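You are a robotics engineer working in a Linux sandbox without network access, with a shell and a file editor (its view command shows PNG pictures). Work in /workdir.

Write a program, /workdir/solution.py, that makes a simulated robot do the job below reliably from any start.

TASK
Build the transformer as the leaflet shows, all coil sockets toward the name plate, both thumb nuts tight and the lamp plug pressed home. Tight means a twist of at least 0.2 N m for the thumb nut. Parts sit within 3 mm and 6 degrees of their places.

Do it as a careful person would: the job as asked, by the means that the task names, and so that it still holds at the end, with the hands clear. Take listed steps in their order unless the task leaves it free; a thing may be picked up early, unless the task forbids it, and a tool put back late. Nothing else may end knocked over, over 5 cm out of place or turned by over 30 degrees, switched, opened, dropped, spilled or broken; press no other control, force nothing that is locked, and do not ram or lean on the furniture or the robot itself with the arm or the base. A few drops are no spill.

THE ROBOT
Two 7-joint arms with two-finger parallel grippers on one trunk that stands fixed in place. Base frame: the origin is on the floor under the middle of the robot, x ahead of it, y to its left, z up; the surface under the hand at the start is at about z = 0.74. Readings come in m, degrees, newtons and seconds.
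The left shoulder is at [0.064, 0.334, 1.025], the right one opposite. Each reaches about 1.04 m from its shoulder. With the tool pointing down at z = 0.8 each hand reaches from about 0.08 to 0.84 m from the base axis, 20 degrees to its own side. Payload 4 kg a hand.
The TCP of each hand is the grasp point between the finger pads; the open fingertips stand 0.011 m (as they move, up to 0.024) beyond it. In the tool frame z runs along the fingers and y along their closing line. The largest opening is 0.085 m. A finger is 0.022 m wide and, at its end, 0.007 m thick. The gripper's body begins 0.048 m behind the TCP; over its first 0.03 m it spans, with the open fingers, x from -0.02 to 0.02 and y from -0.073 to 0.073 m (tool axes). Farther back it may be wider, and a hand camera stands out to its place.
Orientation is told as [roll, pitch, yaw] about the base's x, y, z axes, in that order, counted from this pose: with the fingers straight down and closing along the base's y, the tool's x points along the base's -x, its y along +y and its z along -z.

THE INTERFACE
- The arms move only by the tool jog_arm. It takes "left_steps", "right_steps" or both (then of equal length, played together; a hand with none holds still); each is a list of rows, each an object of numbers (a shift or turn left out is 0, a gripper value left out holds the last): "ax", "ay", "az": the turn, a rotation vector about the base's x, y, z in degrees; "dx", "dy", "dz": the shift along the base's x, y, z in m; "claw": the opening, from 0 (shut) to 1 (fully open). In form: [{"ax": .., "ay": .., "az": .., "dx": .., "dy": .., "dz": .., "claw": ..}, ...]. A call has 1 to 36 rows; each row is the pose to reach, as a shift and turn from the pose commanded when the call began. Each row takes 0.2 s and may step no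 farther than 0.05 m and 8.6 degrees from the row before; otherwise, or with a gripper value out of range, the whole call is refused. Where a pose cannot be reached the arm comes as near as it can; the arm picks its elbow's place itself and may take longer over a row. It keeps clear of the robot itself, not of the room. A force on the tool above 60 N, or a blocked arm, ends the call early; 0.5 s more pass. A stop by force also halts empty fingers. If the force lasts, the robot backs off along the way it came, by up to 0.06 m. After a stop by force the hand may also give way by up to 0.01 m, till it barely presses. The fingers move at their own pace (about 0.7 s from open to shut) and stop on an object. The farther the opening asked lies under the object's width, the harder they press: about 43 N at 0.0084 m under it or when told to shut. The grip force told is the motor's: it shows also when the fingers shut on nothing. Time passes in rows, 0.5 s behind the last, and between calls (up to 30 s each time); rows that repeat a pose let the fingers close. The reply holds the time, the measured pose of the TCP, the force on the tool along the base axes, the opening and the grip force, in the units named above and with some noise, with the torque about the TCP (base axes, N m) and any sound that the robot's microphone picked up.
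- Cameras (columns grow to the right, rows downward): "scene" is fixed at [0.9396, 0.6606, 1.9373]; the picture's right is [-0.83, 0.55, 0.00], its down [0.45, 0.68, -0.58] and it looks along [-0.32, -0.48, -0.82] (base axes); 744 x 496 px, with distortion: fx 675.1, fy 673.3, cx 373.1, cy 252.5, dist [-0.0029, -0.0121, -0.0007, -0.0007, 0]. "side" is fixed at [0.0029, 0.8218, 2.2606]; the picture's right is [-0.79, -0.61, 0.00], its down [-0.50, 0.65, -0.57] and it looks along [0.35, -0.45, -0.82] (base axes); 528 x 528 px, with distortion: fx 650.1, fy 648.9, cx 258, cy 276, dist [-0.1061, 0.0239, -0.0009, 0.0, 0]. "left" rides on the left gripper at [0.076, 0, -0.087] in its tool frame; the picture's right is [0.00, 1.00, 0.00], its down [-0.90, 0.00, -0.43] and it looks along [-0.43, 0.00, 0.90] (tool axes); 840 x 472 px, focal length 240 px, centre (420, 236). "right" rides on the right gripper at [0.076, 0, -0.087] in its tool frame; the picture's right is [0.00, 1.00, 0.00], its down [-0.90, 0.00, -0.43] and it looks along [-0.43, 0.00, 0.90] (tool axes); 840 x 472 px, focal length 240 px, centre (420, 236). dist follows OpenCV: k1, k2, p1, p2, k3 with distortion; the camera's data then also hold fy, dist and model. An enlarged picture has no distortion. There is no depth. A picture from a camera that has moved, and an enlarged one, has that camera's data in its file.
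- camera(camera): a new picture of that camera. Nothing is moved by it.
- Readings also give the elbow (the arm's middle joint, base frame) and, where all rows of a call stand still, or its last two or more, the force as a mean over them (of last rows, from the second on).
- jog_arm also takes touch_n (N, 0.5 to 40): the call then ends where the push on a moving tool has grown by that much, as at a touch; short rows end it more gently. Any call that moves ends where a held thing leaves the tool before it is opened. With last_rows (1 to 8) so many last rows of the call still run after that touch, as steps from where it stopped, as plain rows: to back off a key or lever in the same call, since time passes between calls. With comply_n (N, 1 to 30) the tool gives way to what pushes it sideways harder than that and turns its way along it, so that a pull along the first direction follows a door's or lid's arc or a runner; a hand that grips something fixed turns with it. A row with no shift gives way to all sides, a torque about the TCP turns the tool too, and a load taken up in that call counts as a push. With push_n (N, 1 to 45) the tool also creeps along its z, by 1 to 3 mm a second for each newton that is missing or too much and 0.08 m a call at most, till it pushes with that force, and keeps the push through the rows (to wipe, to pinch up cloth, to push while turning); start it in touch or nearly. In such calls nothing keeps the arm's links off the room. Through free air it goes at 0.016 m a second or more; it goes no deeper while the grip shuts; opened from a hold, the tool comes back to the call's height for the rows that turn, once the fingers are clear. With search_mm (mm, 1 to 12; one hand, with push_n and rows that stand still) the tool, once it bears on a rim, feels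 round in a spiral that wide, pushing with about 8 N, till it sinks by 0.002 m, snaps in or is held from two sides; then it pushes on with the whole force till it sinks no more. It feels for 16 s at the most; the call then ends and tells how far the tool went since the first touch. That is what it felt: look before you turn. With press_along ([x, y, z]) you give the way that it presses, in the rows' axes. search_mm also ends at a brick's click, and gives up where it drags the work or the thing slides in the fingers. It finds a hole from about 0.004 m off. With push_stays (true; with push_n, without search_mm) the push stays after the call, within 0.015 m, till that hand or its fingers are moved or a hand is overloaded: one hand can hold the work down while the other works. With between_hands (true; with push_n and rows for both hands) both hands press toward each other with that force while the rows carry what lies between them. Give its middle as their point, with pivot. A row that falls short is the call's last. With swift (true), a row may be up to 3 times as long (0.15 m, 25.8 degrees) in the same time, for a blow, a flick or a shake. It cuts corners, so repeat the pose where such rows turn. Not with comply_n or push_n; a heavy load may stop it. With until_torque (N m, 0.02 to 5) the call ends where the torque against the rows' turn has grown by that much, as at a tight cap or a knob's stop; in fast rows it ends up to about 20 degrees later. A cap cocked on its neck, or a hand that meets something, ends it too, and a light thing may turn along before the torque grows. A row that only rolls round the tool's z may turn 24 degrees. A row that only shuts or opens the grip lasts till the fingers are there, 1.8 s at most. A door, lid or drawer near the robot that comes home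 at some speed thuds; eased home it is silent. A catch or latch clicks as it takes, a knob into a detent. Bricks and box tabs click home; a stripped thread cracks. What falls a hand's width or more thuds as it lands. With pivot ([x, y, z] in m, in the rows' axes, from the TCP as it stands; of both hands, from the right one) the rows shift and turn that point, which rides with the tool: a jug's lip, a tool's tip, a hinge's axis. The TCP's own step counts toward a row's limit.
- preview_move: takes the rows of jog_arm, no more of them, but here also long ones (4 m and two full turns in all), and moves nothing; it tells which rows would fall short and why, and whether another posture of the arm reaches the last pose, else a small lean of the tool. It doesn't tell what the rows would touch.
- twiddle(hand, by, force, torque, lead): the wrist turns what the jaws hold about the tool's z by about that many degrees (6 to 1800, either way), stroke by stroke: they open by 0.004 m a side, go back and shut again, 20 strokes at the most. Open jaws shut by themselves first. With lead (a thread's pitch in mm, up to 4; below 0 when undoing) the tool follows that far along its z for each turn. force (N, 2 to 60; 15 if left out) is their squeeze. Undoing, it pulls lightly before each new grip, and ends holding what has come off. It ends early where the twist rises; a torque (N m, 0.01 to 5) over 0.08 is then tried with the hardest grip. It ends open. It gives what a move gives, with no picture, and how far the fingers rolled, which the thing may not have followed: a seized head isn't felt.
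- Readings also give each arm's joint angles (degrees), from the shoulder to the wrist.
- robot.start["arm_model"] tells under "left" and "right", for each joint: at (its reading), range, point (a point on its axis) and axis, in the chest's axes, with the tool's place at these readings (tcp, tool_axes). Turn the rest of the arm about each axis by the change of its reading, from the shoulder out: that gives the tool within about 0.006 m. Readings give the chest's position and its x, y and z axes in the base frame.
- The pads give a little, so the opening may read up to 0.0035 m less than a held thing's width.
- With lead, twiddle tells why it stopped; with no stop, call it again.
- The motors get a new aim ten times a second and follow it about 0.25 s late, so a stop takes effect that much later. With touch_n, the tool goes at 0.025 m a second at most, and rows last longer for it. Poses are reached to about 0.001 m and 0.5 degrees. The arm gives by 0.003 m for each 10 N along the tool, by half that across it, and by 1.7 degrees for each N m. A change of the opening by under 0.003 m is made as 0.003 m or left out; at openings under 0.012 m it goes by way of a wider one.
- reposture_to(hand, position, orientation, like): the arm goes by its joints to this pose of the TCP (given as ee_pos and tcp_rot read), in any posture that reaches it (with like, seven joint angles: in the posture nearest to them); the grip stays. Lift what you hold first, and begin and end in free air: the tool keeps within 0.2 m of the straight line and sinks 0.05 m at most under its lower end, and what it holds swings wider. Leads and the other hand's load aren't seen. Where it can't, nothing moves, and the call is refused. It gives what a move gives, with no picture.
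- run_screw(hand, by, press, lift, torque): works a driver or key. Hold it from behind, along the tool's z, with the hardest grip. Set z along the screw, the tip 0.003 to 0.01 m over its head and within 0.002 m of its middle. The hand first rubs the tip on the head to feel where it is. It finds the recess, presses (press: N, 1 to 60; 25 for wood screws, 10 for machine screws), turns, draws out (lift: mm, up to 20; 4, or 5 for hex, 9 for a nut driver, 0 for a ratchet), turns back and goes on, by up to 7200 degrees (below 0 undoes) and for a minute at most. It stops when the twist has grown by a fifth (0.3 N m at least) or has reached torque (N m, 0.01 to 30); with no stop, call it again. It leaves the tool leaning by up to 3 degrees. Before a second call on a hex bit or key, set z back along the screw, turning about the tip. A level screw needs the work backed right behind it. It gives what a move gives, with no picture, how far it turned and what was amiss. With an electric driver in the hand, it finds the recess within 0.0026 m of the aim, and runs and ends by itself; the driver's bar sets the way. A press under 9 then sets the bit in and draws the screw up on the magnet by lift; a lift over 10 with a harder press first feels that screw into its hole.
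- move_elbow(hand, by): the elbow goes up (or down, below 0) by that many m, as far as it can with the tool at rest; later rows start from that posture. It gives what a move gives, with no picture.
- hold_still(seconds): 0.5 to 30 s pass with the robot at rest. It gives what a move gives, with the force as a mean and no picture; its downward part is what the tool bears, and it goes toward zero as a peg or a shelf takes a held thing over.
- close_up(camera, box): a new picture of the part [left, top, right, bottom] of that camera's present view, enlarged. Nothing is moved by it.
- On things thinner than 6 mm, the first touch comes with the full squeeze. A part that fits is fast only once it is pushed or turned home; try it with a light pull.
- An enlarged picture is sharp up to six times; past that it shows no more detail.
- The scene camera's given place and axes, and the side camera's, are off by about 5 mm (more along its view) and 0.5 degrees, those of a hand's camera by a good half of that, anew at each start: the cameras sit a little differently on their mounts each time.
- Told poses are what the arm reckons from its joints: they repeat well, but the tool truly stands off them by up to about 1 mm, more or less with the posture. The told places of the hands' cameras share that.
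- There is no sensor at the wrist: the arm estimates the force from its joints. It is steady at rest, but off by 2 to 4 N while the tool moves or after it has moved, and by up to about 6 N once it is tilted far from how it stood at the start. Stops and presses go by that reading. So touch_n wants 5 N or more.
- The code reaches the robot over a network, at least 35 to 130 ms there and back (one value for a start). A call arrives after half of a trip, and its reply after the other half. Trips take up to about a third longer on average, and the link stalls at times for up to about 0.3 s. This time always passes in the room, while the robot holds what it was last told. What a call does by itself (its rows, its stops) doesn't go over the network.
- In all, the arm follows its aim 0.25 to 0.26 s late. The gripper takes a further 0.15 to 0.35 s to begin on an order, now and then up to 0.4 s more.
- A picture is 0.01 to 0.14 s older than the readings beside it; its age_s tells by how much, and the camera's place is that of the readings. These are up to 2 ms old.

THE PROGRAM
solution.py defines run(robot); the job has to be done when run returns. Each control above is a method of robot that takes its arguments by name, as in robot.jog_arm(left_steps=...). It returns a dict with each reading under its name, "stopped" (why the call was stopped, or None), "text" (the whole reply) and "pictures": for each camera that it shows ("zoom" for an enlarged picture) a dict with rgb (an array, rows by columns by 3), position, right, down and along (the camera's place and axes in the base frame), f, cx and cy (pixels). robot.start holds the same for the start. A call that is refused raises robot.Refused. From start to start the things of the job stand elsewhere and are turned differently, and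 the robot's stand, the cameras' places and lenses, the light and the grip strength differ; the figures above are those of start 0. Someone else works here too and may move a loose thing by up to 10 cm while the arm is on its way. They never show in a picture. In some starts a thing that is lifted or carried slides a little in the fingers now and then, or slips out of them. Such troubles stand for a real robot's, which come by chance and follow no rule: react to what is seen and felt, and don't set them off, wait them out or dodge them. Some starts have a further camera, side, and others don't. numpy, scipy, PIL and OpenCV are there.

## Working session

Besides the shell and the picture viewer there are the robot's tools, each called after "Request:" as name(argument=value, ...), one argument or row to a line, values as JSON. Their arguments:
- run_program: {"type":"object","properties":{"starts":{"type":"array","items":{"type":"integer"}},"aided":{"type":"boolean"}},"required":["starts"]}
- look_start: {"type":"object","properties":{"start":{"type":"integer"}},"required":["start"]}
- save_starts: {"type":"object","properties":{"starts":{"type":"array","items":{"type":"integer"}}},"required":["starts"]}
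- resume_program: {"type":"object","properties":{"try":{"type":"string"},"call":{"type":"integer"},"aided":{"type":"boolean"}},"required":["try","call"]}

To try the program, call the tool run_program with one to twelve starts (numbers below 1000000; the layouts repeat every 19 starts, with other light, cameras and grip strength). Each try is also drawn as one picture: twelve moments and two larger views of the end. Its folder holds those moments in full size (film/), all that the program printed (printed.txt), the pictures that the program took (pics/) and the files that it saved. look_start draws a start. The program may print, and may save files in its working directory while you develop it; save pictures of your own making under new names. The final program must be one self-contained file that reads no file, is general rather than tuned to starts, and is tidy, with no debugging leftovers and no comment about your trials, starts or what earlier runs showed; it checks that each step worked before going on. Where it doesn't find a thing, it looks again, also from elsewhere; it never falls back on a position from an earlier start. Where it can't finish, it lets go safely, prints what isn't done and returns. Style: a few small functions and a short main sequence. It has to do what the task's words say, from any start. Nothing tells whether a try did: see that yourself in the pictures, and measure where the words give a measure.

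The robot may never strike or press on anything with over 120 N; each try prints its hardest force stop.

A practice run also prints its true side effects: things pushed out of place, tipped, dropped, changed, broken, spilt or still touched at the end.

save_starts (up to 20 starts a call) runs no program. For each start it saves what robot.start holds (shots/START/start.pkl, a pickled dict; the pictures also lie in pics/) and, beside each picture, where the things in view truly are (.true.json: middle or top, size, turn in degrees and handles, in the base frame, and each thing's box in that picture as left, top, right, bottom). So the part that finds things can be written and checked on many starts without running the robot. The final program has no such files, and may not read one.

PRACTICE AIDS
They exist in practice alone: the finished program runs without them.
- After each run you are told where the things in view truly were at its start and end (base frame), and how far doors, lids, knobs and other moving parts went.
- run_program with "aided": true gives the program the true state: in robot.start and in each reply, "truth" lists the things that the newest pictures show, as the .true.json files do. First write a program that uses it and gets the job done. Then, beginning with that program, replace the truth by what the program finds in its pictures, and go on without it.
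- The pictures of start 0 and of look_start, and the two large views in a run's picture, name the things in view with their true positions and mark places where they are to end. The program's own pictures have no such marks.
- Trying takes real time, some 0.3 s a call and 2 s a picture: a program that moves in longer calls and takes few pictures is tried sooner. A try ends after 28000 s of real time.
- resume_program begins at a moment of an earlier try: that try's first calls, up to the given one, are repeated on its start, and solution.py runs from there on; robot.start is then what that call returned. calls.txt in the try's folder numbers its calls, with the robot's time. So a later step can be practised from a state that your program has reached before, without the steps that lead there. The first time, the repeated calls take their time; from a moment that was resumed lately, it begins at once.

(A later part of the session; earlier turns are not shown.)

```bash
cd /workdir; cat src/3*.py
```

```text
# ---------------------------------------------------------------- measuring by edges

Sight = namedtuple("Sight", "view shape place covers")
Fit = namedtuple("Fit", "pose quality evidence")
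TICK = 0.1


def camera_pose(picture):
    pose = frame(picture["position"])
    pose[:3, :3] = Rotation.from_matrix(np.c_[picture["right"], picture["down"], picture["along"]]).as_matrix()
    return pose


class View:
    """A picture of a hand's camera, with the true pose of that camera and of the hand."""

    def __init__(self, picture, mount, gap):
        self.rgb, self.f = np.asarray(picture["rgb"], np.float32), picture["f"]
        self.centre = np.array([picture["cx"], picture["cy"]]) - 0.5
        self.hand = camera_pose(picture) @ inv(CAMERA)
        self.pose = self.hand @ mount
        self.fingers = (hand(gap), self.hand)
        shade = cv2.GaussianBlur(np.log(self.rgb + 25), (0, 0), 0.8)
        self.tone = 2 * shade - shade.mean(2, keepdims=True)

    def pixels(self, points):
        local = carry(inv(self.pose), points)
        return self.f * local[..., :2] / np.maximum(local[..., 2:], 0.01) + self.centre

    def on_level(self, pixels, z):
        """Where the rays through these pixels meet a level plane."""
        rays = np.concatenate([(pixels - self.centre) / self.f, np.ones_like(pixels[..., :1])], -1) @ self.pose[:3, :3].T
        return self.pose[:3, 3] + rays * (z - self.pose[2, 3]) / np.minimum(rays[..., 2:], -1e-3)


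def trace(sight, x, reach):
    """For each edge point in view: how it moves across its edge with x (mm), and the picture's edges around it."""
    view, shape, place, covers = sight
    pose, eye = place(x), view.pose[:3, 3]
    seen = np.flatnonzero(shape.seen_from(carry(inv(pose), eye)))
    for cover, at in covers:
        seen = seen[~cover.hides(carry(inv(at) @ pose, shape.points[seen]), carry(inv(at), eye))]
    spots = view.pixels(carry(pose, shape.points[seen]))
    inside = ((spots > 4) & (spots < np.array(view.rgb.shape[1::-1]) - 5)).all(1)
    points, tangents, spots = shape.points[seen[inside]], shape.tangents[seen[inside]], spots[inside]
    ticks = np.arange(-reach, reach + TICK / 2, TICK)
    if not len(points):
        return np.zeros((0, len(x))), np.zeros((0, len(ticks)))
    along = unit(view.pixels(carry(pose, points + 0.1 * MM * tangents)) - spots)
    across, scale = along @ [[0, -1], [1, 0]], view.f * MM / carry(inv(view.pose) @ pose, points)[:, 2:]
    slopes = np.array([((view.pixels(carry(place(x + 0.01 * e), points)) - spots) * across / scale).sum(1) / 0.01
                       for e in np.eye(len(x))]).T
    width = round(max(shape.grain, 1.5 / np.median(scale)) / TICK)
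    offsets = (np.arange(len(ticks) + 2 * width - 1) - width + 0.5) * TICK - reach
    lines = spots[:, None] + (across * scale)[:, None] * offsets[:, None]
    profiles = sum(cv2.remap(view.tone, (lines + aside * (along * scale)[:, None]).astype(np.float32), None,
                             cv2.INTER_LINEAR, borderMode=cv2.BORDER_REPLICATE) for aside in (-0.5, 0, 0.5)) / 3
    sums = np.pad(np.cumsum(profiles, 1), ((0, 0), (1, 0), (0, 0)))
    steps = np.linalg.norm(sums[:, 2 * width:] - 2 * sums[:, width:-width] + sums[:, :-2 * width], axis=2) / width
    peaks = steps == maximum_filter1d(steps, 2 * (width // 2) + 1, axis=1)
    peaks[:, [0, -1]] = False
    return slopes, peaks * steps**2 / (steps**2 + 0.15**2)


def gather(sights, x, reach):
    slopes, ridges = zip(*(trace(sight, x, reach) for sight in sights))
    return np.vstack(slopes), np.vstack(ridges)


def search(sights, x, spread):
    """The x near the given one that puts most edge points on edges of the pictures."""
    reach = 12
    slopes, ridges = gather(sights, x, reach)
    if len(slopes) < 20:
        return x
    keep = slice(None, None, 1 + len(slopes) // 350)
    slopes, ridges, random = slopes[keep], ridges[keep], np.random.default_rng(0)
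    blur = int(np.clip(np.median(np.linalg.norm(slopes * spread, axis=1)) / 8, 0.2, 0.6) / TICK) * 2 + 1
    ridges = np.pad(uniform_filter1d(maximum_filter1d(ridges, blur, axis=1), blur, axis=1), ((0, 0), (1, 1)))
    tries = random.normal(size=(4000, len(x))) * spread
    for scatter in (0.25, 0.1, 0.04, 0):
        ticks = np.clip(np.rint((tries @ slopes.T + reach) / TICK).astype(int) + 1, 0, ridges.shape[1] - 1)
        scores = ridges[np.arange(len(slopes)), ticks].mean(1) - 0.003 * ((tries / spread)**2).sum(1)
        best = tries[np.argsort(-scores)[:40]]
        tries = np.vstack([best, np.repeat(best, 25, 0) + random.normal(size=(1000, len(x))) * spread * scatter])
    return x + best[0]


def settle(sights, x, spread, slacks=(0.6, 0.4, 0.25, 0.2)):
    """Pulls the edge points onto the nearest edges; gives x and the share of the points that lie on one."""
    for slack in slacks:
        reach = round(3 * slack, 1)
        slopes, ridges = gather(sights, x, reach)
        if len(slopes) < 20:
            return x, 0.0
        ticks = np.arange(ridges.shape[1]) * TICK - reach
        pulls = ridges * np.exp(-0.5 * (ticks / slack)**2)
        weights = pulls.max(1) * 8 * len(sights) / len(slopes) / 0.1**2
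        x = x + np.linalg.solve(slopes.T * weights @ slopes + np.diag(1 / spread**2),
                                slopes.T @ (weights * ticks[pulls.argmax(1)]) - x / spread**2)
    return x, ridges[:, abs(ticks) < 0.35].max(1).mean()


def fit(sights, spread):
    """Finds the x that lays the shapes' edges on the pictures', starting from 0 with this spread."""
    spread = np.asarray(spread, float)
    found = search(sights, search(sights, 0 * spread, spread), np.minimum(spread, spread / 4 + 0.2))
    return max((settle(sights, x, spread) for x in (found, 0 * spread)), key=lambda result: result[1])


def fit_pose(views, shape, pose, spread, covers=(), axes=LEVEL):
    """Fits a shape whose pose is given in these axes, free to shift (mm) along and turn about them by the spread.

    Each edge point that lies near an edge of a picture adds to the evidence, and each other one takes from it.
    """
    def moved(x):
        return nudged(pose @ frame(shape.middle), x) @ frame(-shape.middle)

    sights = [Sight(view, shape, lambda x: axes @ moved(x), [view.fingers, *covers]) for view in views]
    x, quality = fit(sights, spread)
    return Fit(moved(x), quality, (gather(sights, x, 0.9)[1].max(1) - 0.4).sum())


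def best_fit(views, shape, guesses, spread, covers=(), axes=LEVEL):
    return max((fit_pose(views, shape, guess, spread, covers, axes) for guess in guesses), key=lambda found: found.evidence)


# ---------------------------------------------------------------- finding by colour

REGION = np.array([(0.03, 0, 0), (0.37, 0.53, 0)])  # middle and half size of the work area, from the base


def silhouette(view, things, corner=(0, 0), size=None):
    mask = np.zeros(view.rgb.shape[:2] if size is None else size, np.uint8)
    for shape, pose in things:
        for hull in shape.hulls:
            points = carry(pose, hull)
            if carry(inv(view.pose), points)[:, 2].min() > 0.01:
                outline = cv2.convexHull(np.rint((view.pixels(points) - corner) * 16).astype(np.int32))
                cv2.fillConvexPoly(mask, outline, 1, shift=4)
    return mask


def grown(mask, pixels):
    return cv2.dilate(mask.astype(np.uint8), np.ones((2 * pixels + 1,) * 2, np.uint8)) > 0


def open_table(view, base, things):
    """The pixels that show the table round the base, with neither the fingers nor these things before it."""
    rows, columns = view.rgb.shape[:2]
    points = view.on_level(np.dstack(np.mgrid[1.5:rows:4, 1.5:columns:4][::-1]), base[2, 3])
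    shut = (abs(points - base[:3, 3] - REGION[0]) > REGION[1])[..., :2].any(2)
    for shape, pose in [view.fingers, *things]:
        shut |= shape.hides(carry(inv(pose), points.reshape(-1, 3)), carry(inv(pose), view.pose[:3, 3])).reshape(shut.shape)
    return ~grown(cv2.resize(shut.astype(np.uint8), (columns, rows), interpolation=cv2.INTER_NEAREST), 3)


def colour_masks(view, area):
    """Sorts the pixels of an area by colour; midway between the blue mat and the wood counts as neutral."""
    shade = np.log(cv2.GaussianBlur(view.rgb, (0, 0), 0.7) + 3)
    table = shade[area & (abs(shade @ [-0.5, 1, -0.5]) < 0.15)]
    warmth = table @ [1, 0, -1]
    cold, warm = np.percentile(warmth, [5, 85])
    shade -= (np.median(table[warmth < cold + 0.15], 0) + np.median(table[abs(warmth - warm) < 0.15], 0)) / 2
    warmth, green, light = shade @ [1, 0, -1], shade @ [-0.5, 1, -0.5], shade.mean(2)
    neutral, copper = (warmth > -0.25) & (warmth < 0.22) & (abs(green) < 0.15), (warmth > 0.95) & (green < 0.15)
    masks = {"red": (warmth > 0.4) & (green < -0.2), "green": (warmth < 0.3) & (green > 0.2),
             "yellow": (warmth > 0.6) & (green > 0.2), "light": neutral & (light > 0.12),
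             "tan": (warmth > 0.58) & (warmth < 1.1) & (abs(green - 0.06) < 0.1) & (light > -0.6),
             "grey": (warmth > -0.3) & (warmth < 0.22) & (abs(green) < 0.15),
             "dark": neutral & (light < 0.05) | (light < -0.55) & (abs(warmth - 0.25) < 0.5) & (abs(green) < 0.15)}
    for colour in ("red", "green", "yellow"):
        masks[colour] |= copper & grown(masks[colour], 12)
    return {colour: cv2.morphologyEx((mask & area).astype(np.uint8), cv2.MORPH_OPEN, np.ones((3, 3)))
            for colour, mask in masks.items()}


def match_outline(view, mask, blob, shape, pose):
    """Slides a shape's silhouette over a blob; gives how well it is filled and ringed by other colours, and where."""
    middle = carry(pose, shape.middle)
    spots = view.pixels(carry(pose, np.vstack(shape.hulls)))
    corner = np.floor(spots.min(0)) - 5
    size = (np.ceil(spots.max(0)) + 6 - corner).astype(int)
    inner = silhouette(view, [(shape, pose)], corner, size[::-1]) > 0
    inner &= ~grown(~inner, 1) | (np.indices(inner.shape).sum(0) % 2 == 0)
    ring = grown(inner, 4) & ~grown(inner, 1)
    low = blob[:2] - size // 2
    window = cv2.getRectSubPix(mask, tuple((blob[2:4] + size).tolist()), tuple((low + (blob[2:4] + size - 1) / 2).tolist()))
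    _, score, _, best = cv2.minMaxLoc(cv2.matchTemplate(window, np.float32(inner / inner.sum() - ring / ring.sum()), cv2.TM_CCORR))
    return score, frame(view.on_level(view.pixels(middle) + low + best - corner, middle[2]) - middle) @ pose


def spot(view, mask, kind, rest, table):
    """The poses (score, pose) at which a thing of this kind would explain a blob of its colour."""
    shape, found = kind.shape, []
    _, _, blobs, centres = cv2.connectedComponentsWithStats(mask)
    mask = np.pad(mask[1:-1, 1:-1], 1).astype(np.float32)
    yaws = np.arange(0, 360 / len(kind.twins) if abs(rest[2, 2]) > 0.5 else 360, 7.5)
    for blob, centre in zip(blobs[1:], centres[1:]):
        at = view.on_level(centre, lying(shape, rest, table * Z, 0)[2] @ [*shape.middle, 1]) * [1, 1, 0] + table * Z
        if 0.3 < blob[4] / max(1, silhouette(view, [(shape, lying(shape, rest, at, 0))]).sum()) < 8:
            found.append(max((match_outline(view, mask, blob, shape, lying(shape, rest, at, yaw)) for yaw in yaws),
                             key=lambda match: match[0]))
    return found


def agreement(looks, kind, pose):
    """How well a thing at this pose is filled by its colour and ringed by others, in all these pictures."""
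    counts = np.zeros(4)
    for view, area, masks in looks:
        inner = silhouette(view, [(kind.shape, pose)]) > 0
        parts = inner & area, grown(inner, 4) & ~grown(inner, 1) & area
        counts += [masks[kind.colour][part].sum() for part in parts] + [part.sum() for part in parts]
    return counts[0] / (counts[2] + 30) - counts[1] / (counts[3] + 30)


def sheet_foot(view, mask, table):
    """The length and the pose of the edge that a large light sheet turns to the robot."""
    outlines = cv2.findContours(mask, cv2.RETR_EXTERNAL, cv2.CHAIN_APPROX_SIMPLE)[0]
    sheets = cv2.drawContours(np.zeros_like(mask), outlines, -1, 1, cv2.FILLED)
    sheets = cv2.findNonZero(cv2.morphologyEx(sheets, cv2.MORPH_OPEN, np.ones((25, 25))))
    if sheets is None:
        return 0, None
    corners = view.on_level(cv2.convexHull(sheets)[:, 0].astype(float), table)
    lines = [frame(a, (heading(b - a) - 90) * Z) for a, b in zip(corners, np.roll(corners, -1, 0))]
    line = max(lines, key=lambda line: line[0, 0] > 0.9 and np.ptp(along_foot(line, corners)))
    ends = along_foot(line, corners)
    return np.ptp(ends) * (line[0, 0] > 0.9), line @ frame((ends.min() + ends.max()) / 2 * Y, 90 * X)


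def along_foot(line, corners):
    local = carry(inv(line), corners)
    return local[local[:, 0] < 0.012, 1]
```

```bash
cd /workdir; cat src/4*.py src/5*.py
```

```text
# ---------------------------------------------------------------- the arms

UPPER_ARM, FOREARM, WRIST = 0.421, 0.314, 0.3095
SPAN = UPPER_ARM + FOREARM - 0.006
TABLE = 0.74


class Arm:
    def __init__(self, robot, name, side):
        self.robot, self.name, self.side, self.state = robot, name, side, robot.start
        self.shoulder = np.add(robot.start["chest position"], robot.start["arm_model"][name]["point"][1])
        self.wide = robot.start["pictures"][name]
        self.bias = (camera_pose(self.wide) @ inv(CAMERA))[:3, 3] - self.read("ee_pos")
        self.mount = CAMERA
        self.base = frame((0.6, 0, TABLE))  # where this arm reckons the transformer's base; at first only where to look
        self.home = tool((0.3, 0.46 * side, TABLE + 0.31), 180)

    def read(self, key):
        return np.array(self.state[f"{self.name}_{key}"], float)

    @property
    def pose(self):
        turn = Rotation.from_euler("xyz", self.read("tcp_rot"), degrees=True).as_rotvec(degrees=True)
        return frame(self.read("ee_pos") + self.bias, turn) @ DOWN

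    @property
    def gap(self):
        return float(self.read("finger_gap"))

    @property
    def parked(self):
        return apart(self.pose, self.home)[0] < 0.02

    @property
    def twisted(self):
        """Whether the joints have drifted far from the posture with the elbow up."""
        return abs(self.read("joint angles") - self.posture(self.pose)).max() > 60

    def grips(self, width):
        return self.read("finger_force") > 8 and -0.004 < self.gap - width < 0.002

    def to_wrist(self, pose):
        return carry(pose, -WRIST * Z) - self.shoulder

    def posture(self, pose):
        """The joint angles for a pose, with the elbow up."""
        line = self.to_wrist(pose)
        span = np.clip(np.linalg.norm(line), 0.2, SPAN)
        elbow = np.arccos((span**2 - UPPER_ARM**2 - FOREARM**2) / (2 * UPPER_ARM * FOREARM))
        lift, elbow = np.degrees([np.arccos(unit(line)[2]) - np.arcsin(FOREARM * np.sin(elbow) / span), elbow])
        wrist = inv(frame(turn=heading(line) * Z) @ frame(turn=(lift + elbow) * Y)) @ pose
        roll, bend, spin = heading(wrist[:2, 2]), np.degrees(np.arccos(wrist[2, 2])), -heading(wrist[2, :2])
        return np.array([-self.side * heading(line), lift, 0, elbow, self.side * roll, bend, self.side * spin])

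    def leeway(self, point):
        """How far a point stays inside the work area on this arm's side; beyond it there may be a wall."""
        return REGION[1, 1] - self.side * (point[1] - self.base[1, 3])

    def reaches(self, pose):
        line, (roll, bend, spin) = self.to_wrist(pose), abs(self.posture(pose)[4:])
        return (0.28 < np.linalg.norm(line) < SPAN and self.leeway(self.shoulder + line) > 0
                and roll < 110 and 15 < bend < 112 and spin < 168)

    def drawn_in(self, pose):
        """The pose, moved level toward the shoulder as far as needed to be within reach."""
        line = self.to_wrist(pose)
        excess = np.linalg.norm(line[:2]) - np.sqrt(SPAN**2 - line[2]**2)
        return frame(-max(excess, 0) * unit(line * [1, 1, 0])) @ pose

    def line(self, start, goal, step=0.04):
        """Poses on the straight way to the goal, turning the way round that the wrist can take."""
        ends = []
        for pose in (start, goal):
            yaw, outward = heading(pose[:, 1]) - 90, heading(self.to_wrist(pose))
            lean = turn_of(inv(tool(pose[:3, 3], yaw)) @ pose)
            ends.append(np.r_[pose[:3, 3], outward + wrap(yaw + 180 - outward) - 180, lean])
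        change = ends[1] - ends[0]
        if abs(wrap(change[3])) < 20:
            change[3] = wrap(change[3])
        count = int(max(np.linalg.norm(change[:3]) / step, np.linalg.norm(change[3:]) / 7.5)) + 1
        between = ends[0] + np.outer(np.arange(1, count + 1) / count, change)
        return [tool(p[:3], p[3]) @ frame(turn=p[4:]) for p in between]

    def call(self, control, **arguments):
        try:
            self.state = getattr(self.robot, control)(**arguments)
        except self.robot.Refused as refusal:
            raise Setback(f"the {self.name} arm refused: {refusal}") from refusal
        return self.state["stopped"]

    def play(self, poses, gap=None, start=None, **options):
        """Plays poses as the rows of a call; tells why the robot stopped, if it did."""
        start, rows = self.pose if start is None else start, []
        for pose in poses:
            move = np.r_[pose[:3, 3] - start[:3, 3], turn_of(pose @ inv(start))]
            rows.append(dict(zip(("dx", "dy", "dz", "ax", "ay", "az"), move.tolist())))
            if gap is not None:
                rows[-1]["claw"] = float(np.clip(gap / OPEN, 0, 1))
        return self.call("jog_arm", **{self.name + "_steps": rows}, **options)

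    def follow(self, poses, gap=None):
        """Goes through free air and makes sure that it got there.

        The elbow swings out as the hand turns: the less leeway it has, the shorter the calls, till it is raised again.
        """
        start, ahead, stopped = self.pose, poses + poses[-1:] * 3, None
        swing = 0.04 if max(pose[2, 2] for pose in poses) > -0.95 else 0.015
        while ahead and not stopped:
            rows = ahead[:int(np.clip(self.leeway(self.read("elbow")) / swing, 2, 22))]
            stopped = self.play(rows, gap, start)
            start, ahead = rows[-1], ahead[len(rows):]
            if not stopped and len(ahead) > 3 and self.leeway(self.read("elbow")) < 2 * swing:
                stopped = self.call("move_elbow", hand=self.name, by=0.3)
        distance, angle = apart(self.pose, poses[-1])
        if stopped or distance > 0.006 or angle > 2.5:
            raise Setback(f"the {self.name} hand didn't get through: {stopped or 'it fell short'}")

    def go(self, goal, step=0.03):
        self.follow([self.drawn_in(pose) for pose in self.line(self.pose, goal, step)])

    def set_gap(self, gap):
        self.play([self.pose] * 4, gap)

    def straighten(self, goal):
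        """Goes to a pose high in free air by the joints, so as to arrive with the elbow up."""
        angles = Rotation.from_matrix((goal @ DOWN)[:3, :3]).as_euler("xyz", degrees=True)
        self.call("reposture_to", hand=self.name, position=(goal[:3, 3] - self.bias).tolist(),
                  orientation=angles.tolist(), like=self.posture(goal).tolist())

    def untwist(self):
        """Takes the hand up and into the open, as far as it goes in this posture, and straightens the arm there."""
        self.call("move_elbow", hand=self.name, by=0.3)
        middle = tool((0.48, 0.2 * self.side, TABLE + 0.35), 180)
        for share in (Z, 1):
            self.play(self.line(self.pose, frame((middle - self.pose)[:3, 3] * share) @ self.pose))
        if self.pose[2, 3] > TABLE + 0.2:
            self.straighten(middle)

    def look(self, points=None):
        """A picture of this hand's camera, enlarged on these points if there are any."""
        if points is None:
            return View(self.robot.camera(camera=self.name)["pictures"][self.name], self.mount, self.gap)
        wide, local = self.wide, carry(inv(self.pose @ self.mount), points)
        size = np.array(wide["rgb"].shape[1::-1])
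        spots = np.clip(wide["f"] * local[:, :2] / np.maximum(local[:, 2:], 0.01) + [wide["cx"], wide["cy"]], 0, size)
        half = size / 2 * np.clip(((np.ptp(spots, axis=0) + 30) / size).max(), 1 / 6, 0.8)
        middle = np.clip((spots.min(0) + spots.max(0)) / 2, half, size - half)
        reply = self.robot.close_up(camera=self.name, box=[int(edge) for edge in (*middle - half, *middle + half)])
        return View(reply["pictures"]["zoom"], self.mount, self.gap)


# ---------------------------------------------------------------- the bench

VIEWPOINTS = (0.17, 0.06, 0.28)  # how far to its side a hand stands to look the table over
MARGIN = 0.02
SLIDE = 0.01  # a load is given this much more room below it, as it may slide in the fingers


class Bench:
    """What is known of the table: what is built on the base, and where the other things lie."""

    def __init__(self, robot):
        self.arms = [Arm(robot, "left", 1), Arm(robot, "right", -1)]
        self.built = {}  # poses in the base's axes
        self.loose = {}
        self.leaflet = self.holder = None
        self.held = None  # the name and the grasp of the part in a hand
        self.blanks = []  # a part's name and a point at which a close look didn't find it

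    def standing(self, arm):
        """The base and what is built on it."""
        return [(BASE.shape, arm.base)] + [(STEPS[name].kind.shape, arm.base @ pose) for name, pose in self.built.items()]

    def things(self, arm, without=None):
        others = [(LEAFLET, self.leaflet), (HOLDER.shape, self.holder)]
        others += [(STEPS[name].kind.shape, pose) for name, pose in self.loose.items() if name != without]
        return self.standing(arm) + [(shape, pose) for shape, pose in others if pose is not None]

    def room(self, arm, pose, gap, load):
        """The free space round the hand and round its load, a list of (shape, pose in the hand)."""
        things = self.things(arm)
        bodies = [(hand(gap), pose)] + [(shape, raised(pose @ hold, -SLIDE)) for shape, hold in load]
        return min(clearance(shape, at, things, arm.base[2, 3]) for shape, at in bodies)

    def clear(self, arm, pose, gap=OPEN, load=()):
        """The pose, raised till the hand is well clear of everything."""
        while pose[2, 3] < arm.base[2, 3] + 0.45:
            lack = MARGIN - self.room(arm, arm.drawn_in(pose), gap, load)
            if lack < 0:
                return arm.drawn_in(pose)
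            pose = raised(pose, lack + 0.003)
        raise Setback(f"the {arm.name} hand has no room")

    def travel(self, arm, goal, gap=None, load=()):
        """Takes the hand up, over everything on the way and down to the goal; the other hand makes way first."""
        for other in self.arms:
            if other is not arm:
                self.park(other)
        self.cross(arm, goal, gap, load)

    def park(self, arm):
        if not arm.parked:
            self.cross(arm, arm.home, OPEN, ())

    def cross(self, arm, goal, gap, load):
        """Follows the straight way, raised wherever something is near it; a load stays low till it has to climb."""
        if arm.twisted and not load:
            arm.untwist()
        start = arm.pose
        way = [start] + arm.line(start, goal, 0.02)
        if load:
            way = [raised(pose, min(start[2, 3], goal[2, 3]) - pose[2, 3]) for pose in way]
        heights = maximum_filter1d([self.clear(arm, pose, max(gap or 0, arm.gap), load)[2, 3] for pose in way], 3)
        corners = [start] + [raised(pose, z - pose[2, 3]) for pose, z in zip(way, heights)] + [goal]
        arm.follow([arm.drawn_in(pose) for a, b in zip(corners, corners[1:]) for pose in arm.line(a, b, 0.025)], gap)


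def colour_looks(views, base, things):
    areas = [open_table(view, base, things) for view in views]
    return [(view, area, colour_masks(view, area)) for view, area in zip(views, areas) if area.sum() > 5000]


def sightings(looks, kind, table, fallen=False):
    """The places where a thing of this kind may lie, each with a score of up to 1."""
    return [((score + agreement(looks, kind, pose)) / 2 - 0.03 * (rest is not kind.rests[0]), pose)
            for view, _, masks in looks for rest in kind.rests[:None if fallen else 1]
            for score, pose in spot(view, masks[kind.colour], kind, rest, table)]


def overlook(bench, arm, aside):
    """Wide pictures of the near and the far half of the table on this arm's side."""
    views = []
    for ahead, pitch in ((0.46, 0), (0.66, 15)):
        bench.travel(arm, tool((ahead, aside * arm.side, arm.base[2, 3] + 0.3), 180, pitch), OPEN)
        views.append(arm.look())
    return views


def find_base(bench, arm, views):
    table = arm.base[2, 3]
    feet = [sheet_foot(view, masks["light"], table) for view, _, masks in colour_looks(views, arm.base, [])]
    length, leaflet = max(feet, key=lambda foot: foot[0])
    if length > (0.15 if bench.leaflet is None else 0.39):
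        bench.leaflet = leaflet
    found = sightings(colour_looks(views, arm.base, bench.things(arm)[1:]), BASE, table)
    score, pose = max(found, key=lambda sighting: sighting[0], default=(0, None))
    if score < 0.55:
        raise Setback("the base isn't seen")
    arm.base = pose


def calibrate(bench, arm):
    """Measures how the camera sits on the hand and where the base is, from the finger pads and the base."""
    shots = []
    for yaw in (90, -90):
        bench.travel(arm, tool(arm.base[:3, 3] + (-0.03, 0, 0.2), yaw), OPEN)
        shots += [(arm.look(carry(arm.pose @ PAD_AXES, PADS.skin)), PADS), (arm.look(carry(arm.base, BASE.shape.skin)), BASE.shape)]

    def sight(view, shape):
        def place(x):
            pose = view.hand @ PAD_AXES if shape is PADS else nudged(arm.base, x[6:])
            return view.pose @ inv(view.hand @ frame(x[:3] * MM, x[3:6]) @ arm.mount) @ pose

        view.pose = view.hand @ arm.mount
        return Sight(view, shape, place, [] if shape is PADS else [view.fingers])

    def refine(some, spread):
        x, quality = fit([sight(*shot) for shot in some], spread)
        arm.mount, arm.base = frame(x[:3] * MM, x[3:6]) @ arm.mount, nudged(arm.base, x[6:])
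        return quality

    refine(shots[::2], (4, 4, 4, 0.3, 0.3, 0.3) + (0.01,) * 6)
    arm.base = fit_pose([sight(*shots[1]).view], BASE.shape, arm.base, (7, 7, 2, 0.1, 0.1, 4)).pose
    if refine(shots, (0.15, 0.15, 0.15, 0.3, 0.5, 0.3, 2, 2, 1, 0.1, 0.1, 0.6)) < 0.3:
        raise Setback("the base can't be measured")


def find_parts(bench, arm, views, sought=None):
    """Shares out what the pictures show among the lamp's holder and the parts that are not yet built in.

    The sought part may have fallen over. It is the last to be given a place that suits another part just as well.
    """
    table, found = arm.base[2, 3], {}
    looks = colour_looks(views, arm.base, bench.standing(arm) + [(LEAFLET, bench.leaflet)] * (bench.leaflet is not None))
    kinds = {name: step.kind for name, step in STEPS.items() if name not in bench.built} | {"holder": HOLDER}
    offers = [(score - 0.001 * (name == sought), name, pose) for name, kind in kinds.items()
              for score, pose in sightings(looks, kind, table, name == sought)]
    for score, name, pose in sorted(offers, key=lambda offer: -offer[0]):
        taken = [(kinds[other].shape, place) for other, place in found.items()]
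        middle = carry(pose, kinds[name].shape.middle)
        blank = any(other == name and np.linalg.norm(middle - point) < 0.02 for other, point in bench.blanks)
        if score > 0.4 and name not in found and not blank and clearance(kinds[name].shape, raised(pose, -0.004), taken) > -0.003:
            found[name] = pose
    if not sought and "right nut" in found and "left nut" in found:
        found["right nut"], found["left nut"] = sorted((found["left nut"], found["right nut"]), key=lambda pose: pose[1, 3])
    bench.holder = found.pop("holder", bench.holder)
    bench.loose = found


def look_again(bench, sought, aside):
    arms = sorted(bench.arms, key=lambda arm: arm.parked)
    find_parts(bench, arms[0], [view for arm in arms for view in overlook(bench, arm, aside)], sought)


def base_as_seen(bench, arm, view, covers):
    """The base's pose by this picture of it and of what is built on it."""
    things = bench.standing(arm)

    def sight(shape, pose):
        others = [view.fingers, *covers] + [thing for thing in things if thing[0] is not shape]
        return Sight(view, shape, lambda x: nudged(arm.base, x) @ inv(arm.base) @ pose, others)

    return nudged(arm.base, fit([sight(*thing) for thing in things], (0.6, 0.6, 0.4, 0.08, 0.08, 0.15))[0])


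def get_bearings(bench, arm):
    """Finds the base and sets the arm's camera by it; gives the wide pictures that showed it."""
    for aside in VIEWPOINTS:
        try:
            views = overlook(bench, arm, aside)
            find_base(bench, arm, views)
            calibrate(bench, arm)
        except Setback as setback:
            print(setback)
            arm.mount = CAMERA
            continue
        for view in views:
            view.pose = view.hand @ arm.mount
        return views
    raise Setback("the base can't be found")


def take_stock(bench):
    """Finds the base and the parts, looking from elsewhere while some are missing."""
    for arm in bench.arms:
        arm.straighten(arm.home)
    find_parts(bench, bench.arms[-1], [view for arm in bench.arms for view in get_bearings(bench, arm)])
    for aside in VIEWPOINTS[1:]:
        if len(bench.loose) < len(STEPS):
            look_again(bench, None, aside)
```

```bash
cd /workdir; cat src/6*.py src/7*.py
```

```text
# ---------------------------------------------------------------- choosing grasps

Grasp = namedtuple("Grasp", "arm pose hold width")  # the hand's pose, and the part's pose in the hand
BITE = 0.008  # how far the fingertips reach past a pinch, as a rule
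STEEP = -0.45  # the fingers must point down at least this much
TIPS_GAP = 0.012
# Styles of grasp: the pitch about the closing line, the lean out of the pads' plane, the bite, and the least
# height of the fingers over the table. The greater height clears the base's plate.
SQUARE = [(pitch, 0, BITE, 0.002) for pitch in (0, 10, -10, 20, -20, 30, -30, 45, -45, 60, -60)] + [(0, 0, BITE, 0.0135)]
AWKWARD = [(pitch, lean, bite, floor) for pitch, _, _, floor in SQUARE
           for lean, bite in ((0, BITE), (0, BITE / 2), (8, BITE), (-8, BITE), (16, BITE), (-16, BITE))]


def grasps(bench, name, pose, styles):
    """The ways within reach to take a part that lies at this pose, the plainest first."""
    kind, found = STEPS[name].kind, []
    top = carry(pose, kind.shape.skin)[:, 2].max()
    for arm, (point, axis, width), turn in product(bench.arms, kind.pinches, (90, -90)):
        line, table = pose[:3, :3] @ axis, arm.base[2, 3]
        for pitch, lean, bite, floor in styles if abs(line[2]) < 0.3 else ():
            square, leant = (tool(carry(pose, point), heading(line) + turn, pitch) @ frame(turn=angle * X)
                             @ frame((bite - fingertip(width)) * Z) for angle in (0, lean))
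            lift = max(0, floor - clearance(hand(width), leant, [], table))
            at = raised(leant, lift)
            if lift < floor + 0.006 and top > table + floor + 0.003 and arm.reaches(at) and arm.reaches(raised(at, 0.04)):
                way, angle = apart(arm.pose, at)
                second = point is not kind.pinches[0][0] and kind is not NUT
                cost = abs(pitch) / 20 + abs(lean) / 4 + (bite < BITE) + floor * 100 + second + way + angle / 500
                found.append((cost, Grasp(arm, at, inv(raised(square, lift)) @ pose, width)))
    return [grasp for _, grasp in sorted(found, key=lambda entry: entry[0])]


def opening(bench, name, grasp, part, at):
    """How wide the hand can open round a part and on its way down to it; None if there is no room."""
    things = bench.things(grasp.arm, name) + [(STEPS[name].kind.shape, part)]
    for gap in (min(OPEN, grasp.width + 0.018), grasp.width + 0.008):
        if all(clearance(hand(gap), raised(at, up), things) > (gap - grasp.width) / 8 for up in (0, 0.015, 0.04)):
            return gap


def can_put(bench, name, grasp, goal, slide=0):
    at = goal @ inv(grasp.hold)
    return (at[2, 2] < STEEP and grasp.arm.reaches(at) and grasp.arm.reaches(raised(at, slide * MM + 0.015))
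            and clearance(hand(grasp.width), at, [], grasp.arm.base[2, 3]) > 0.001 and opening(bench, name, grasp, goal, at))


def seat_for(bench, name, grasp):
    """The part's pose in its seat, turned so that this grasp can put it there with the seat in sight; else None."""
    step, arm = STEPS[name], grasp.arm
    seats = [arm.base @ seat_of(name) @ twin for twin in step.kind.twins]
    for seat in sorted(seats, key=lambda seat: abs(arm.posture(seat @ inv(grasp.hold))[6])):
        in_sight = (seat @ inv(grasp.hold) @ CAMERA)[2, 2] < -0.65
        if in_sight and (step.kind is not NUT or grasp.hold[2, 2] < -0.995) and can_put(bench, name, grasp, seat, step.slide):
            return seat


def stages(bench, name, rest):
    """Poses on free spots before the base in which a part may be laid down, the nearest first."""
    base, shape = bench.arms[0].base, STEPS[name].kind.shape
    post = Shape([], bulk=[rod(0, 0, shape.radius / MM, 0, 60)])
    offsets = sorted(product(np.arange(-0.25, 0.01, 0.04), np.arange(-0.32, 0.33, 0.04)), key=lambda offset: np.hypot(*offset))
    places = [base[:3, 3] + (*offset, 0) for offset in offsets]
    places = [at for at in places if clearance(post, frame(at), bench.things(bench.arms[0], name)) > 0.025]
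    return [lying(shape, rest, at, yaw) for at in places[:12:2] for yaw in range(0, 360, 45)]


def plan(bench, name, pose, rests):
    """How to take a part and where to: its seat, or else a free spot and one of these rests that lead on to it."""
    for grasp in grasps(bench, name, pose, SQUARE):
        seat = seat_for(bench, name, grasp)
        if seat is not None and opening(bench, name, grasp, pose, grasp.pose):
            return grasp, seat
    for index, rest in enumerate(rests):
        spots = stages(bench, name, rest)
        leads_on = lru_cache(None)(lambda spot: plan(bench, name, spots[spot], rests[:index]))
        for grasp in grasps(bench, name, pose, AWKWARD):
            if (rest @ inv(grasp.hold))[2, 2] < STEEP and opening(bench, name, grasp, pose, grasp.pose):
                for spot, stage in enumerate(spots):
                    if can_put(bench, name, grasp, stage) and leads_on(spot):
                        return grasp, stage


def plan_drag(bench, name):
    """The arm, its pose with the fingertips on top of a part, and the shift that draws the part into the open."""
    kind, pose = STEPS[name].kind, bench.loose[name]
    things = bench.things(bench.arms[0], name)
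    top = carry(pose, kind.shape.middle) * [1, 1, 0] + carry(pose, kind.shape.skin)[:, 2].max() * Z

    def room(shape, at, shift):
        return [clearance(shape, frame(shift * share) @ at, things) for share in (0, 0.1, 0.3, 0.6, 1)]

    shift = max((frame(turn=angle * Z)[:3, 0] * 0.045 for angle in range(0, 360, 30)),
                key=lambda shift: np.prod(np.maximum(room(kind.shape, pose, shift)[1:], 0)))
    poses = [tool(top, yaw, pitch) @ frame(-fingertip(TIPS_GAP) * Z) for pitch in (0, 15, -15, 30, -30) for yaw in range(0, 360, 30)]
    for at, arm in product(poses, sorted(bench.arms, key=lambda arm: arm.parked)):
        if arm.reaches(at) and arm.reaches(frame(shift) @ at) and min(room(hand(TIPS_GAP), at, shift)) > 0.006:
            return arm, at, shift
    raise Setback(f"the {name} can't be taken as it lies")


# ---------------------------------------------------------------- handling parts

# How far a part may be off where it is expected: in mm along x, y and z, and in degrees about them.
ON_TABLE, ASLANT, IN_SEAT = (4, 4, 0.3, 0.1, 0.1, 5), (5, 5, 5, 9, 9, 6), (1.5, 1.5, 2, 1.5, 1.5, 2)
HELD, SLID, SHIFTED = (0.15, 0.15, 0.15, 0.3, 0.3, 0.3), (0.15, 0.15, 1.5, 0.3, 0.3, 0.3), (2, 0.3, 2, 0.4, 4, 0.4)
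GOOD_FIT, PLAIN_EVIDENCE = 0.44, 60
QUARTERS = (0, 90, 180, 270)
DOWNWARD = [0, 0, -1]
TWIST = 0.35
SHOULDER = 0.02  # the height of the plug's body
GIVE = 0.15 * MM  # how far the arm gives across the tool for each newton


def close_look(arm, shape, pose):
    return arm.look(carry(pose, shape.middle + 1.3 * (shape.skin - shape.middle)))


def inspect(bench, arm, name):
    """Measures a loose part from close by; wide pictures may have taken one of its sides for another."""
    shape, pose = STEPS[name].kind.shape, bench.loose[name]
    height = carry(pose, shape.skin)[:, 2].min() - arm.base[2, 3]
    if height < 0.004:  # each arm reckons the table's height a little differently
        pose = raised(pose, -height)
    guesses = [nudged(pose @ frame(shape.middle), np.r_[0 * Z, turn * Z]) @ frame(-shape.middle) for turn in QUARTERS]
    found = best_fit([close_look(arm, shape, pose)], shape, guesses, ON_TABLE, bench.things(arm, name))
    if found.quality < GOOD_FIT:
        raise Setback(f"the {name} isn't where it was")
    bench.loose[name] = found.pose


def walk_round(bench, name):
    """Looks at a part from four sides to see how it lies, as it may have fallen over; forgets it if it isn't there."""
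    kind, pose, views = STEPS[name].kind, bench.loose[name], []
    middle, foot = carry(pose, kind.shape.middle), carry(pose, kind.shape.skin)[:, 2].min()
    arm = min(bench.arms, key=lambda arm: np.linalg.norm(middle - arm.shoulder))
    for turn in QUARTERS:
        spot = tool(middle + 0.08 * Z, heading(middle - arm.shoulder) + 45 + turn) @ frame(0.04 * X)
        bench.travel(arm, bench.clear(arm, spot), OPEN)
        views.append(arm.look(around(pose, kind.shape, 0.04)))
    yaw = heading(min(pose[:3, :3].T, key=lambda axis: abs(axis[2])))
    guesses = [lying(kind.shape, rest, (*middle[:2], foot), yaw + turn) for rest in kind.rests for turn in QUARTERS]
    level, aslant = (best_fit(views, kind.shape, guesses, spread, bench.things(arm, name)) for spread in (ON_TABLE, ASLANT))
    found = aslant if aslant.evidence > 1.15 * level.evidence else level
    if found.evidence > 0:
        bench.loose[name] = found.pose
    else:
        bench.blanks.append((name, middle))
        del bench.loose[name]


def lower(arm, goal, force=10):
    """Brings the hand down till it is at the goal or is held back; tells by how much it is still too high."""
    near = raised(goal, np.clip(arm.pose[2, 3] - goal[2, 3], 0, 0.005))
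    arm.play(arm.line(arm.pose, near, 0.004) + arm.line(near, goal, 0.0015) + [goal] * 2, touch_n=force)
    return arm.pose[2, 3] - goal[2, 3]


def rise(arm, by):
    """Takes the hand straight up; after a push, the first call does little more than take the load off."""
    goal = arm.drawn_in(raised(arm.pose, by))
    for _ in range(2):
        if apart(arm.pose, goal)[0] > 0.003:
            arm.play(arm.line(arm.pose, goal, 0.01) + [goal] * 2)


def check_grip(name, grasp):
    if not grasp.arm.grips(grasp.width):
        raise Setback(f"the {name} isn't in the fingers")


def measure_hold(name, grasp, view):
    """How the part sits in the fingers: as it did, unless the picture clearly shows that it has slid down or shifted."""
    shape, axes = STEPS[name].kind.shape, frame(turn=(heading(view.hand[:, 1]) - 90) * Z)
    guesses = [raised(inv(axes) @ view.hand @ grasp.hold, -slid) for slid in np.arange(0, 0.025, 0.004)]
    found = best_fit([view], shape, guesses[:1], HELD, axes=axes)
    for spread in (SLID, SHIFTED):
        other = best_fit([view], shape, guesses, spread, axes=axes)
        if other.evidence > max(found.evidence, 1.2 * found.evidence) + 5:
            found = other
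    if found.quality < GOOD_FIT:
        raise Setback(f"the {name} isn't seen in the fingers")
    return grasp._replace(hold=inv(view.hand) @ axes @ found.pose)


def on_base(arm, pose):
    return (abs(carry(inv(arm.base), pose[:3, 3])[:2]) < (0.045, 0.09)).all()


def drag(bench, name):
    """Draws a part that is shut in out into the open, with the fingertips on top of it."""
    arm, at, shift = plan_drag(bench, name)
    bench.travel(arm, raised(at, 0.025), TIPS_GAP)
    lower(arm, raised(at, -0.01), 5)
    arm.play(arm.line(arm.pose, frame(shift) @ arm.pose, 0.003), push_n=6, press_along=DOWNWARD)
    rise(arm, 0.04)
    bench.loose[name] = frame(shift) @ bench.loose[name]


def size_up(bench, name):
    """Looks at a loose part from over the grasp that it calls for; gives that grasp and where to put the part."""
    rests, watcher = STEPS[name].kind.rests, None
    for _ in range(5):
        grasp, goal = plan(bench, name, bench.loose[name], rests) or (None, None)
        if grasp and watcher and grasp.arm is watcher[0] and apart(grasp.pose, watcher[1])[1] < 30:
            return grasp, goal
        if watcher and not grasp:
            drag(bench, name)
        watcher = (grasp or plan_drag(bench, name))[:2]
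        bench.travel(watcher[0], bench.clear(watcher[0], raised(watcher[1], 0.07)), OPEN)
        inspect(bench, watcher[0], name)
    raise Setback(f"no good grasp is found for the {name}")


def pick(bench, name):
    """Takes a loose part up; gives the grasp and the pose that it is to be put in."""
    grasp, goal = size_up(bench, name)
    arm, pose = grasp.arm, bench.loose[name]
    bench.travel(arm, raised(grasp.pose, 0.035), opening(bench, name, grasp, pose, grasp.pose))
    if lower(arm, grasp.pose) > 0.002:
        raise Setback(f"the fingers met something on the way to the {name}")
    arm.set_gap(grasp.width - 0.011)
    check_grip(name, grasp)
    miss = inv(arm.pose) @ grasp.pose  # the pads take the part along only across their own plane
    grasp = grasp._replace(hold=frame(miss[:3, 3] * [1, 0, 1], turn_of(miss) * Y) @ grasp.hold)
    grasp = measure_hold(name, grasp, arm.look(carry(pose, STEPS[name].kind.shape.skin)))
    bench.held = name, grasp
    del bench.loose[name]
    rise(arm, 0.035 + STEPS[name].slide * MM * on_base(arm, pose))
    check_grip(name, grasp)
    return grasp, goal


def release(bench, arm):
    arm.set_gap(min(OPEN, arm.gap + 0.009))
    bench.held = None
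    rise(arm, 0.05)


def lay_down(bench, name, grasp, goal):
    """Puts the held part on the table."""
    arm, at = grasp.arm, goal @ inv(grasp.hold)
    bench.travel(arm, raised(at, 0.033), load=[(STEPS[name].kind.shape, grasp.hold)])
    lower(arm, raised(at, -0.001))
    release(bench, arm)
    bench.loose[name] = goal


def around(pose, shape, margin=0.05):
    """Points that a picture must hold to show a thing with its surroundings."""
    return carry(pose, np.vstack([shape.skin, shape.middle + margin * np.r_[np.eye(3), -np.eye(3)]]))


def footing(bench, arm, name, view, covers):
    """The base's pose by this picture; for the plug, the pose that goes with the coil whose sockets take it."""
    if STEPS[name].kind is not PLUG:
        return base_as_seen(bench, arm, view, covers)
    others = [thing for thing in bench.standing(arm) if thing[0] is not YELLOW.shape] + covers
    found = fit_pose([view], YELLOW.shape, arm.base @ bench.built["yellow coil"], (1, 1, 0.5, 0.3, 0.5, 1.5), others)
    return found.pose @ inv(seat_of("yellow coil"))


def hover(bench, name, seat):
    """Brings the held part just over the way into its seat, by eye; gives the hand's pose with the part home."""
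    grasp, step = bench.held[1], STEPS[name]
    arm, shape = grasp.arm, step.kind.shape
    aside = -0.03 * X * (step.kind is PLUG)  # else the plug would hide its sockets
    bench.travel(arm, frame(aside + (step.slide * MM + 0.03) * Z) @ seat @ inv(grasp.hold), load=[(shape, grasp.hold)])
    view = arm.look(np.vstack([around(seat, shape), carry(arm.pose @ grasp.hold, shape.skin)]))
    grasp = measure_hold(name, grasp, view)
    bench.held = name, grasp
    at = footing(bench, arm, name, view, [(shape, view.hand @ grasp.hold)]) @ inv(arm.base) @ seat @ inv(grasp.hold)
    arm.go(raised(at, step.slide * MM + 0.006), 0.008)
    return at


def insert(bench, name, seat):
    """Slides the held part into its seat as far as a light push takes it, and lets go."""
    grasp, step = bench.held[1], STEPS[name]
    arm = grasp.arm
    for _ in range(3):
        at = hover(bench, name, seat)
        end = at[2, 3] + step.proud * MM
        lower(arm, raised(at, 0.003 if step.proud else -0.003), 18)
        if arm.pose[2, 3] > end + 0.002 and arm.grips(grasp.width):
            arm.play([arm.pose] * 3, push_n=15, press_along=DOWNWARD, search_mm=4)
        check_grip(name, grasp)
        if arm.pose[2, 3] < end + 0.0025:
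            return release(bench, arm)
        rise(arm, at[2, 3] + step.slide * MM + 0.02 - arm.pose[2, 3])
    raise Setback(f"the {name} doesn't go into its place")


def fetch(bench, name):
    """Takes a loose part to its seat, by way of free spots where it has to be taken anew."""
    for _ in range(5):
        grasp, goal = pick(bench, name)
        if on_base(grasp.arm, goal):
            return insert(bench, name, goal)
        lay_down(bench, name, grasp, goal)
    raise Setback(f"the {name} doesn't come to lie right")


def see_in_seat(bench, arm, name):
    """Looks at a part's seat from two sides; gives the pose, in the base's axes, of the part in it or on the way in."""
    step, seat, views = STEPS[name], arm.base @ seat_of(name), []
    shape = step.kind.shape
    for yaw in sorted((120, 240), key=lambda yaw: apart(tool(seat[:3, 3], yaw), arm.pose)[1]):
        bench.travel(arm, bench.clear(arm, tool(carry(seat, (shape.high + 0.055) * Z), yaw)), OPEN)
        view = arm.look(around(seat, shape))
        view.pose = arm.base @ inv(footing(bench, arm, name, view, [(shape, seat)])) @ view.pose
        views.append(view)
    guesses = [raised(seat, up * MM) for up in range(0, step.slide + 1, 5)]
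    found = best_fit(views, shape, guesses, IN_SEAT, bench.standing(arm))
    if found.evidence < PLAIN_EVIDENCE:
        raise Setback(f"the {name} isn't seen in its place")
    return inv(arm.base) @ found.pose


def screw_down(bench, arm, pose):
    """Turns a nut that sits on its stud till it is tight."""
    point, _, width = NUT.pinches[0]
    at = tool(carry(arm.base @ pose, point + (fingertip(width) - BITE) * Z), heading(arm.to_wrist(arm.base @ pose)) + 240)
    bench.travel(arm, raised(at, 0.03), width + 0.012)
    if lower(arm, at) > 0.002:
        raise Setback("the fingers met something on the way to the nut")
    for _ in range(6):
        stopped = arm.call("twiddle", hand=arm.name, by=900, lead=1, torque=TWIST)
        if stopped:
            break
    rise(arm, 0.05)
    if "torque asked for" not in (stopped or ""):
        raise Setback(f"the nut doesn't get tight: {stopped}")


def press_home(bench, arm, pose):
    """Presses on the plug's shoulders, with a finger on either side of the bulb, harder and harder till it snaps in."""
    gap = 0.02
    at = tool(carry(arm.base @ pose, (SHOULDER + fingertip(gap)) * Z), 180)
    bench.travel(arm, raised(at, 0.03), gap)
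    lower(arm, raised(at, -0.003), 6)
    for force in range(20, 46, 5):
        straight = frame(GIVE * arm.read("ft_force") * [1, 1, 0]) @ arm.pose
        if arm.play([straight] * 10, push_n=force, press_along=DOWNWARD) or "snap" in arm.state["text"]:
            break
    else:
        arm.play([raised(arm.pose, -0.0025)] * 5)
    rise(arm, 0.04)


def sits_right(name, pose, proud=0, tilt=4):
    """Whether a part is in line with its seat and stands out of it by no more than so many mm."""
    off = inv(seat_of(name)) @ pose
    return np.linalg.norm(off[:2, 3]) < 0.002 and -3 < off[2, 3] / MM < proud + 2.5 and apart(LEVEL, off)[1] < tilt


def build_in(bench, name):
    """Brings a part to its seat, fastens it if it is a nut or the plug, and checks by eye that it sits right."""
    step = STEPS[name]
    for _ in range(3):
        if name in bench.loose:
            fetch(bench, name)
        arm = min(bench.arms, key=lambda arm: arm.parked)
        pose = see_in_seat(bench, arm, name)
        ready = step.proud and sits_right(name, pose, step.proud, 7)
        if ready:
            (press_home if step.kind is PLUG else screw_down)(bench, arm, pose)
            pose = see_in_seat(bench, arm, name)
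        if sits_right(name, pose):
            bench.built[name] = pose
            return
        if not ready:
            bench.loose[name] = arm.base @ pose
    raise Setback(f"the {name} doesn't sit right")


def free_hands(bench):
    """Lays down what a hand still holds, turning it as little as possible, and takes the hands up from where they are."""
    if bench.held and bench.held[1].arm.grips(bench.held[1].width):
        name, grasp = bench.held
        spots = [spot for rest in STEPS[name].kind.rests for spot in stages(bench, name, rest) if can_put(bench, name, grasp, spot)]
        if not spots:
            raise Setback(f"there is no free spot for the {name}")
        lay_down(bench, name, grasp, min(spots, key=lambda spot: apart(spot, grasp.arm.pose @ grasp.hold)[1]))
    for arm in bench.arms:
        if not arm.parked:
            release(bench, arm)


def recover(bench, name, aside):
    """Frees the hands and looks the table over. A part that isn't found there is then sought in its seat."""
    free_hands(bench)
    look_again(bench, name, aside)
    if name in bench.loose:
        walk_round(bench, name)
    if name == "clamp bar" and name in bench.loose:  # it may have hit the yoke, which nothing holds yet
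        del bench.built["yoke"]
        persist(bench, "yoke")


def persist(bench, name):
    """Builds a part in, beginning anew after a setback."""
    for aside in (None,) + 2 * VIEWPOINTS:
        try:
            if aside:
                recover(bench, name, aside)
            return build_in(bench, name)
        except Setback as setback:
            print(f"{name}: {setback}")
    raise Setback(f"the {name} can't be built in")


def withdraw(bench):
    """Empties the hands and takes them out of the way."""
    for _ in range(3):
        try:
            if bench.held:
                free_hands(bench)
            for arm in bench.arms:
                bench.park(arm)
            return
        except Setback as setback:
            print(setback)


def run(robot):
    bench = Bench(robot)
    try:
        take_stock(bench)
        for name in STEPS:
            persist(bench, name)
    except Setback as setback:
        print(f"{setback}; not done:", ", ".join(name for name in STEPS if name not in bench.built))
    withdraw(bench)
```

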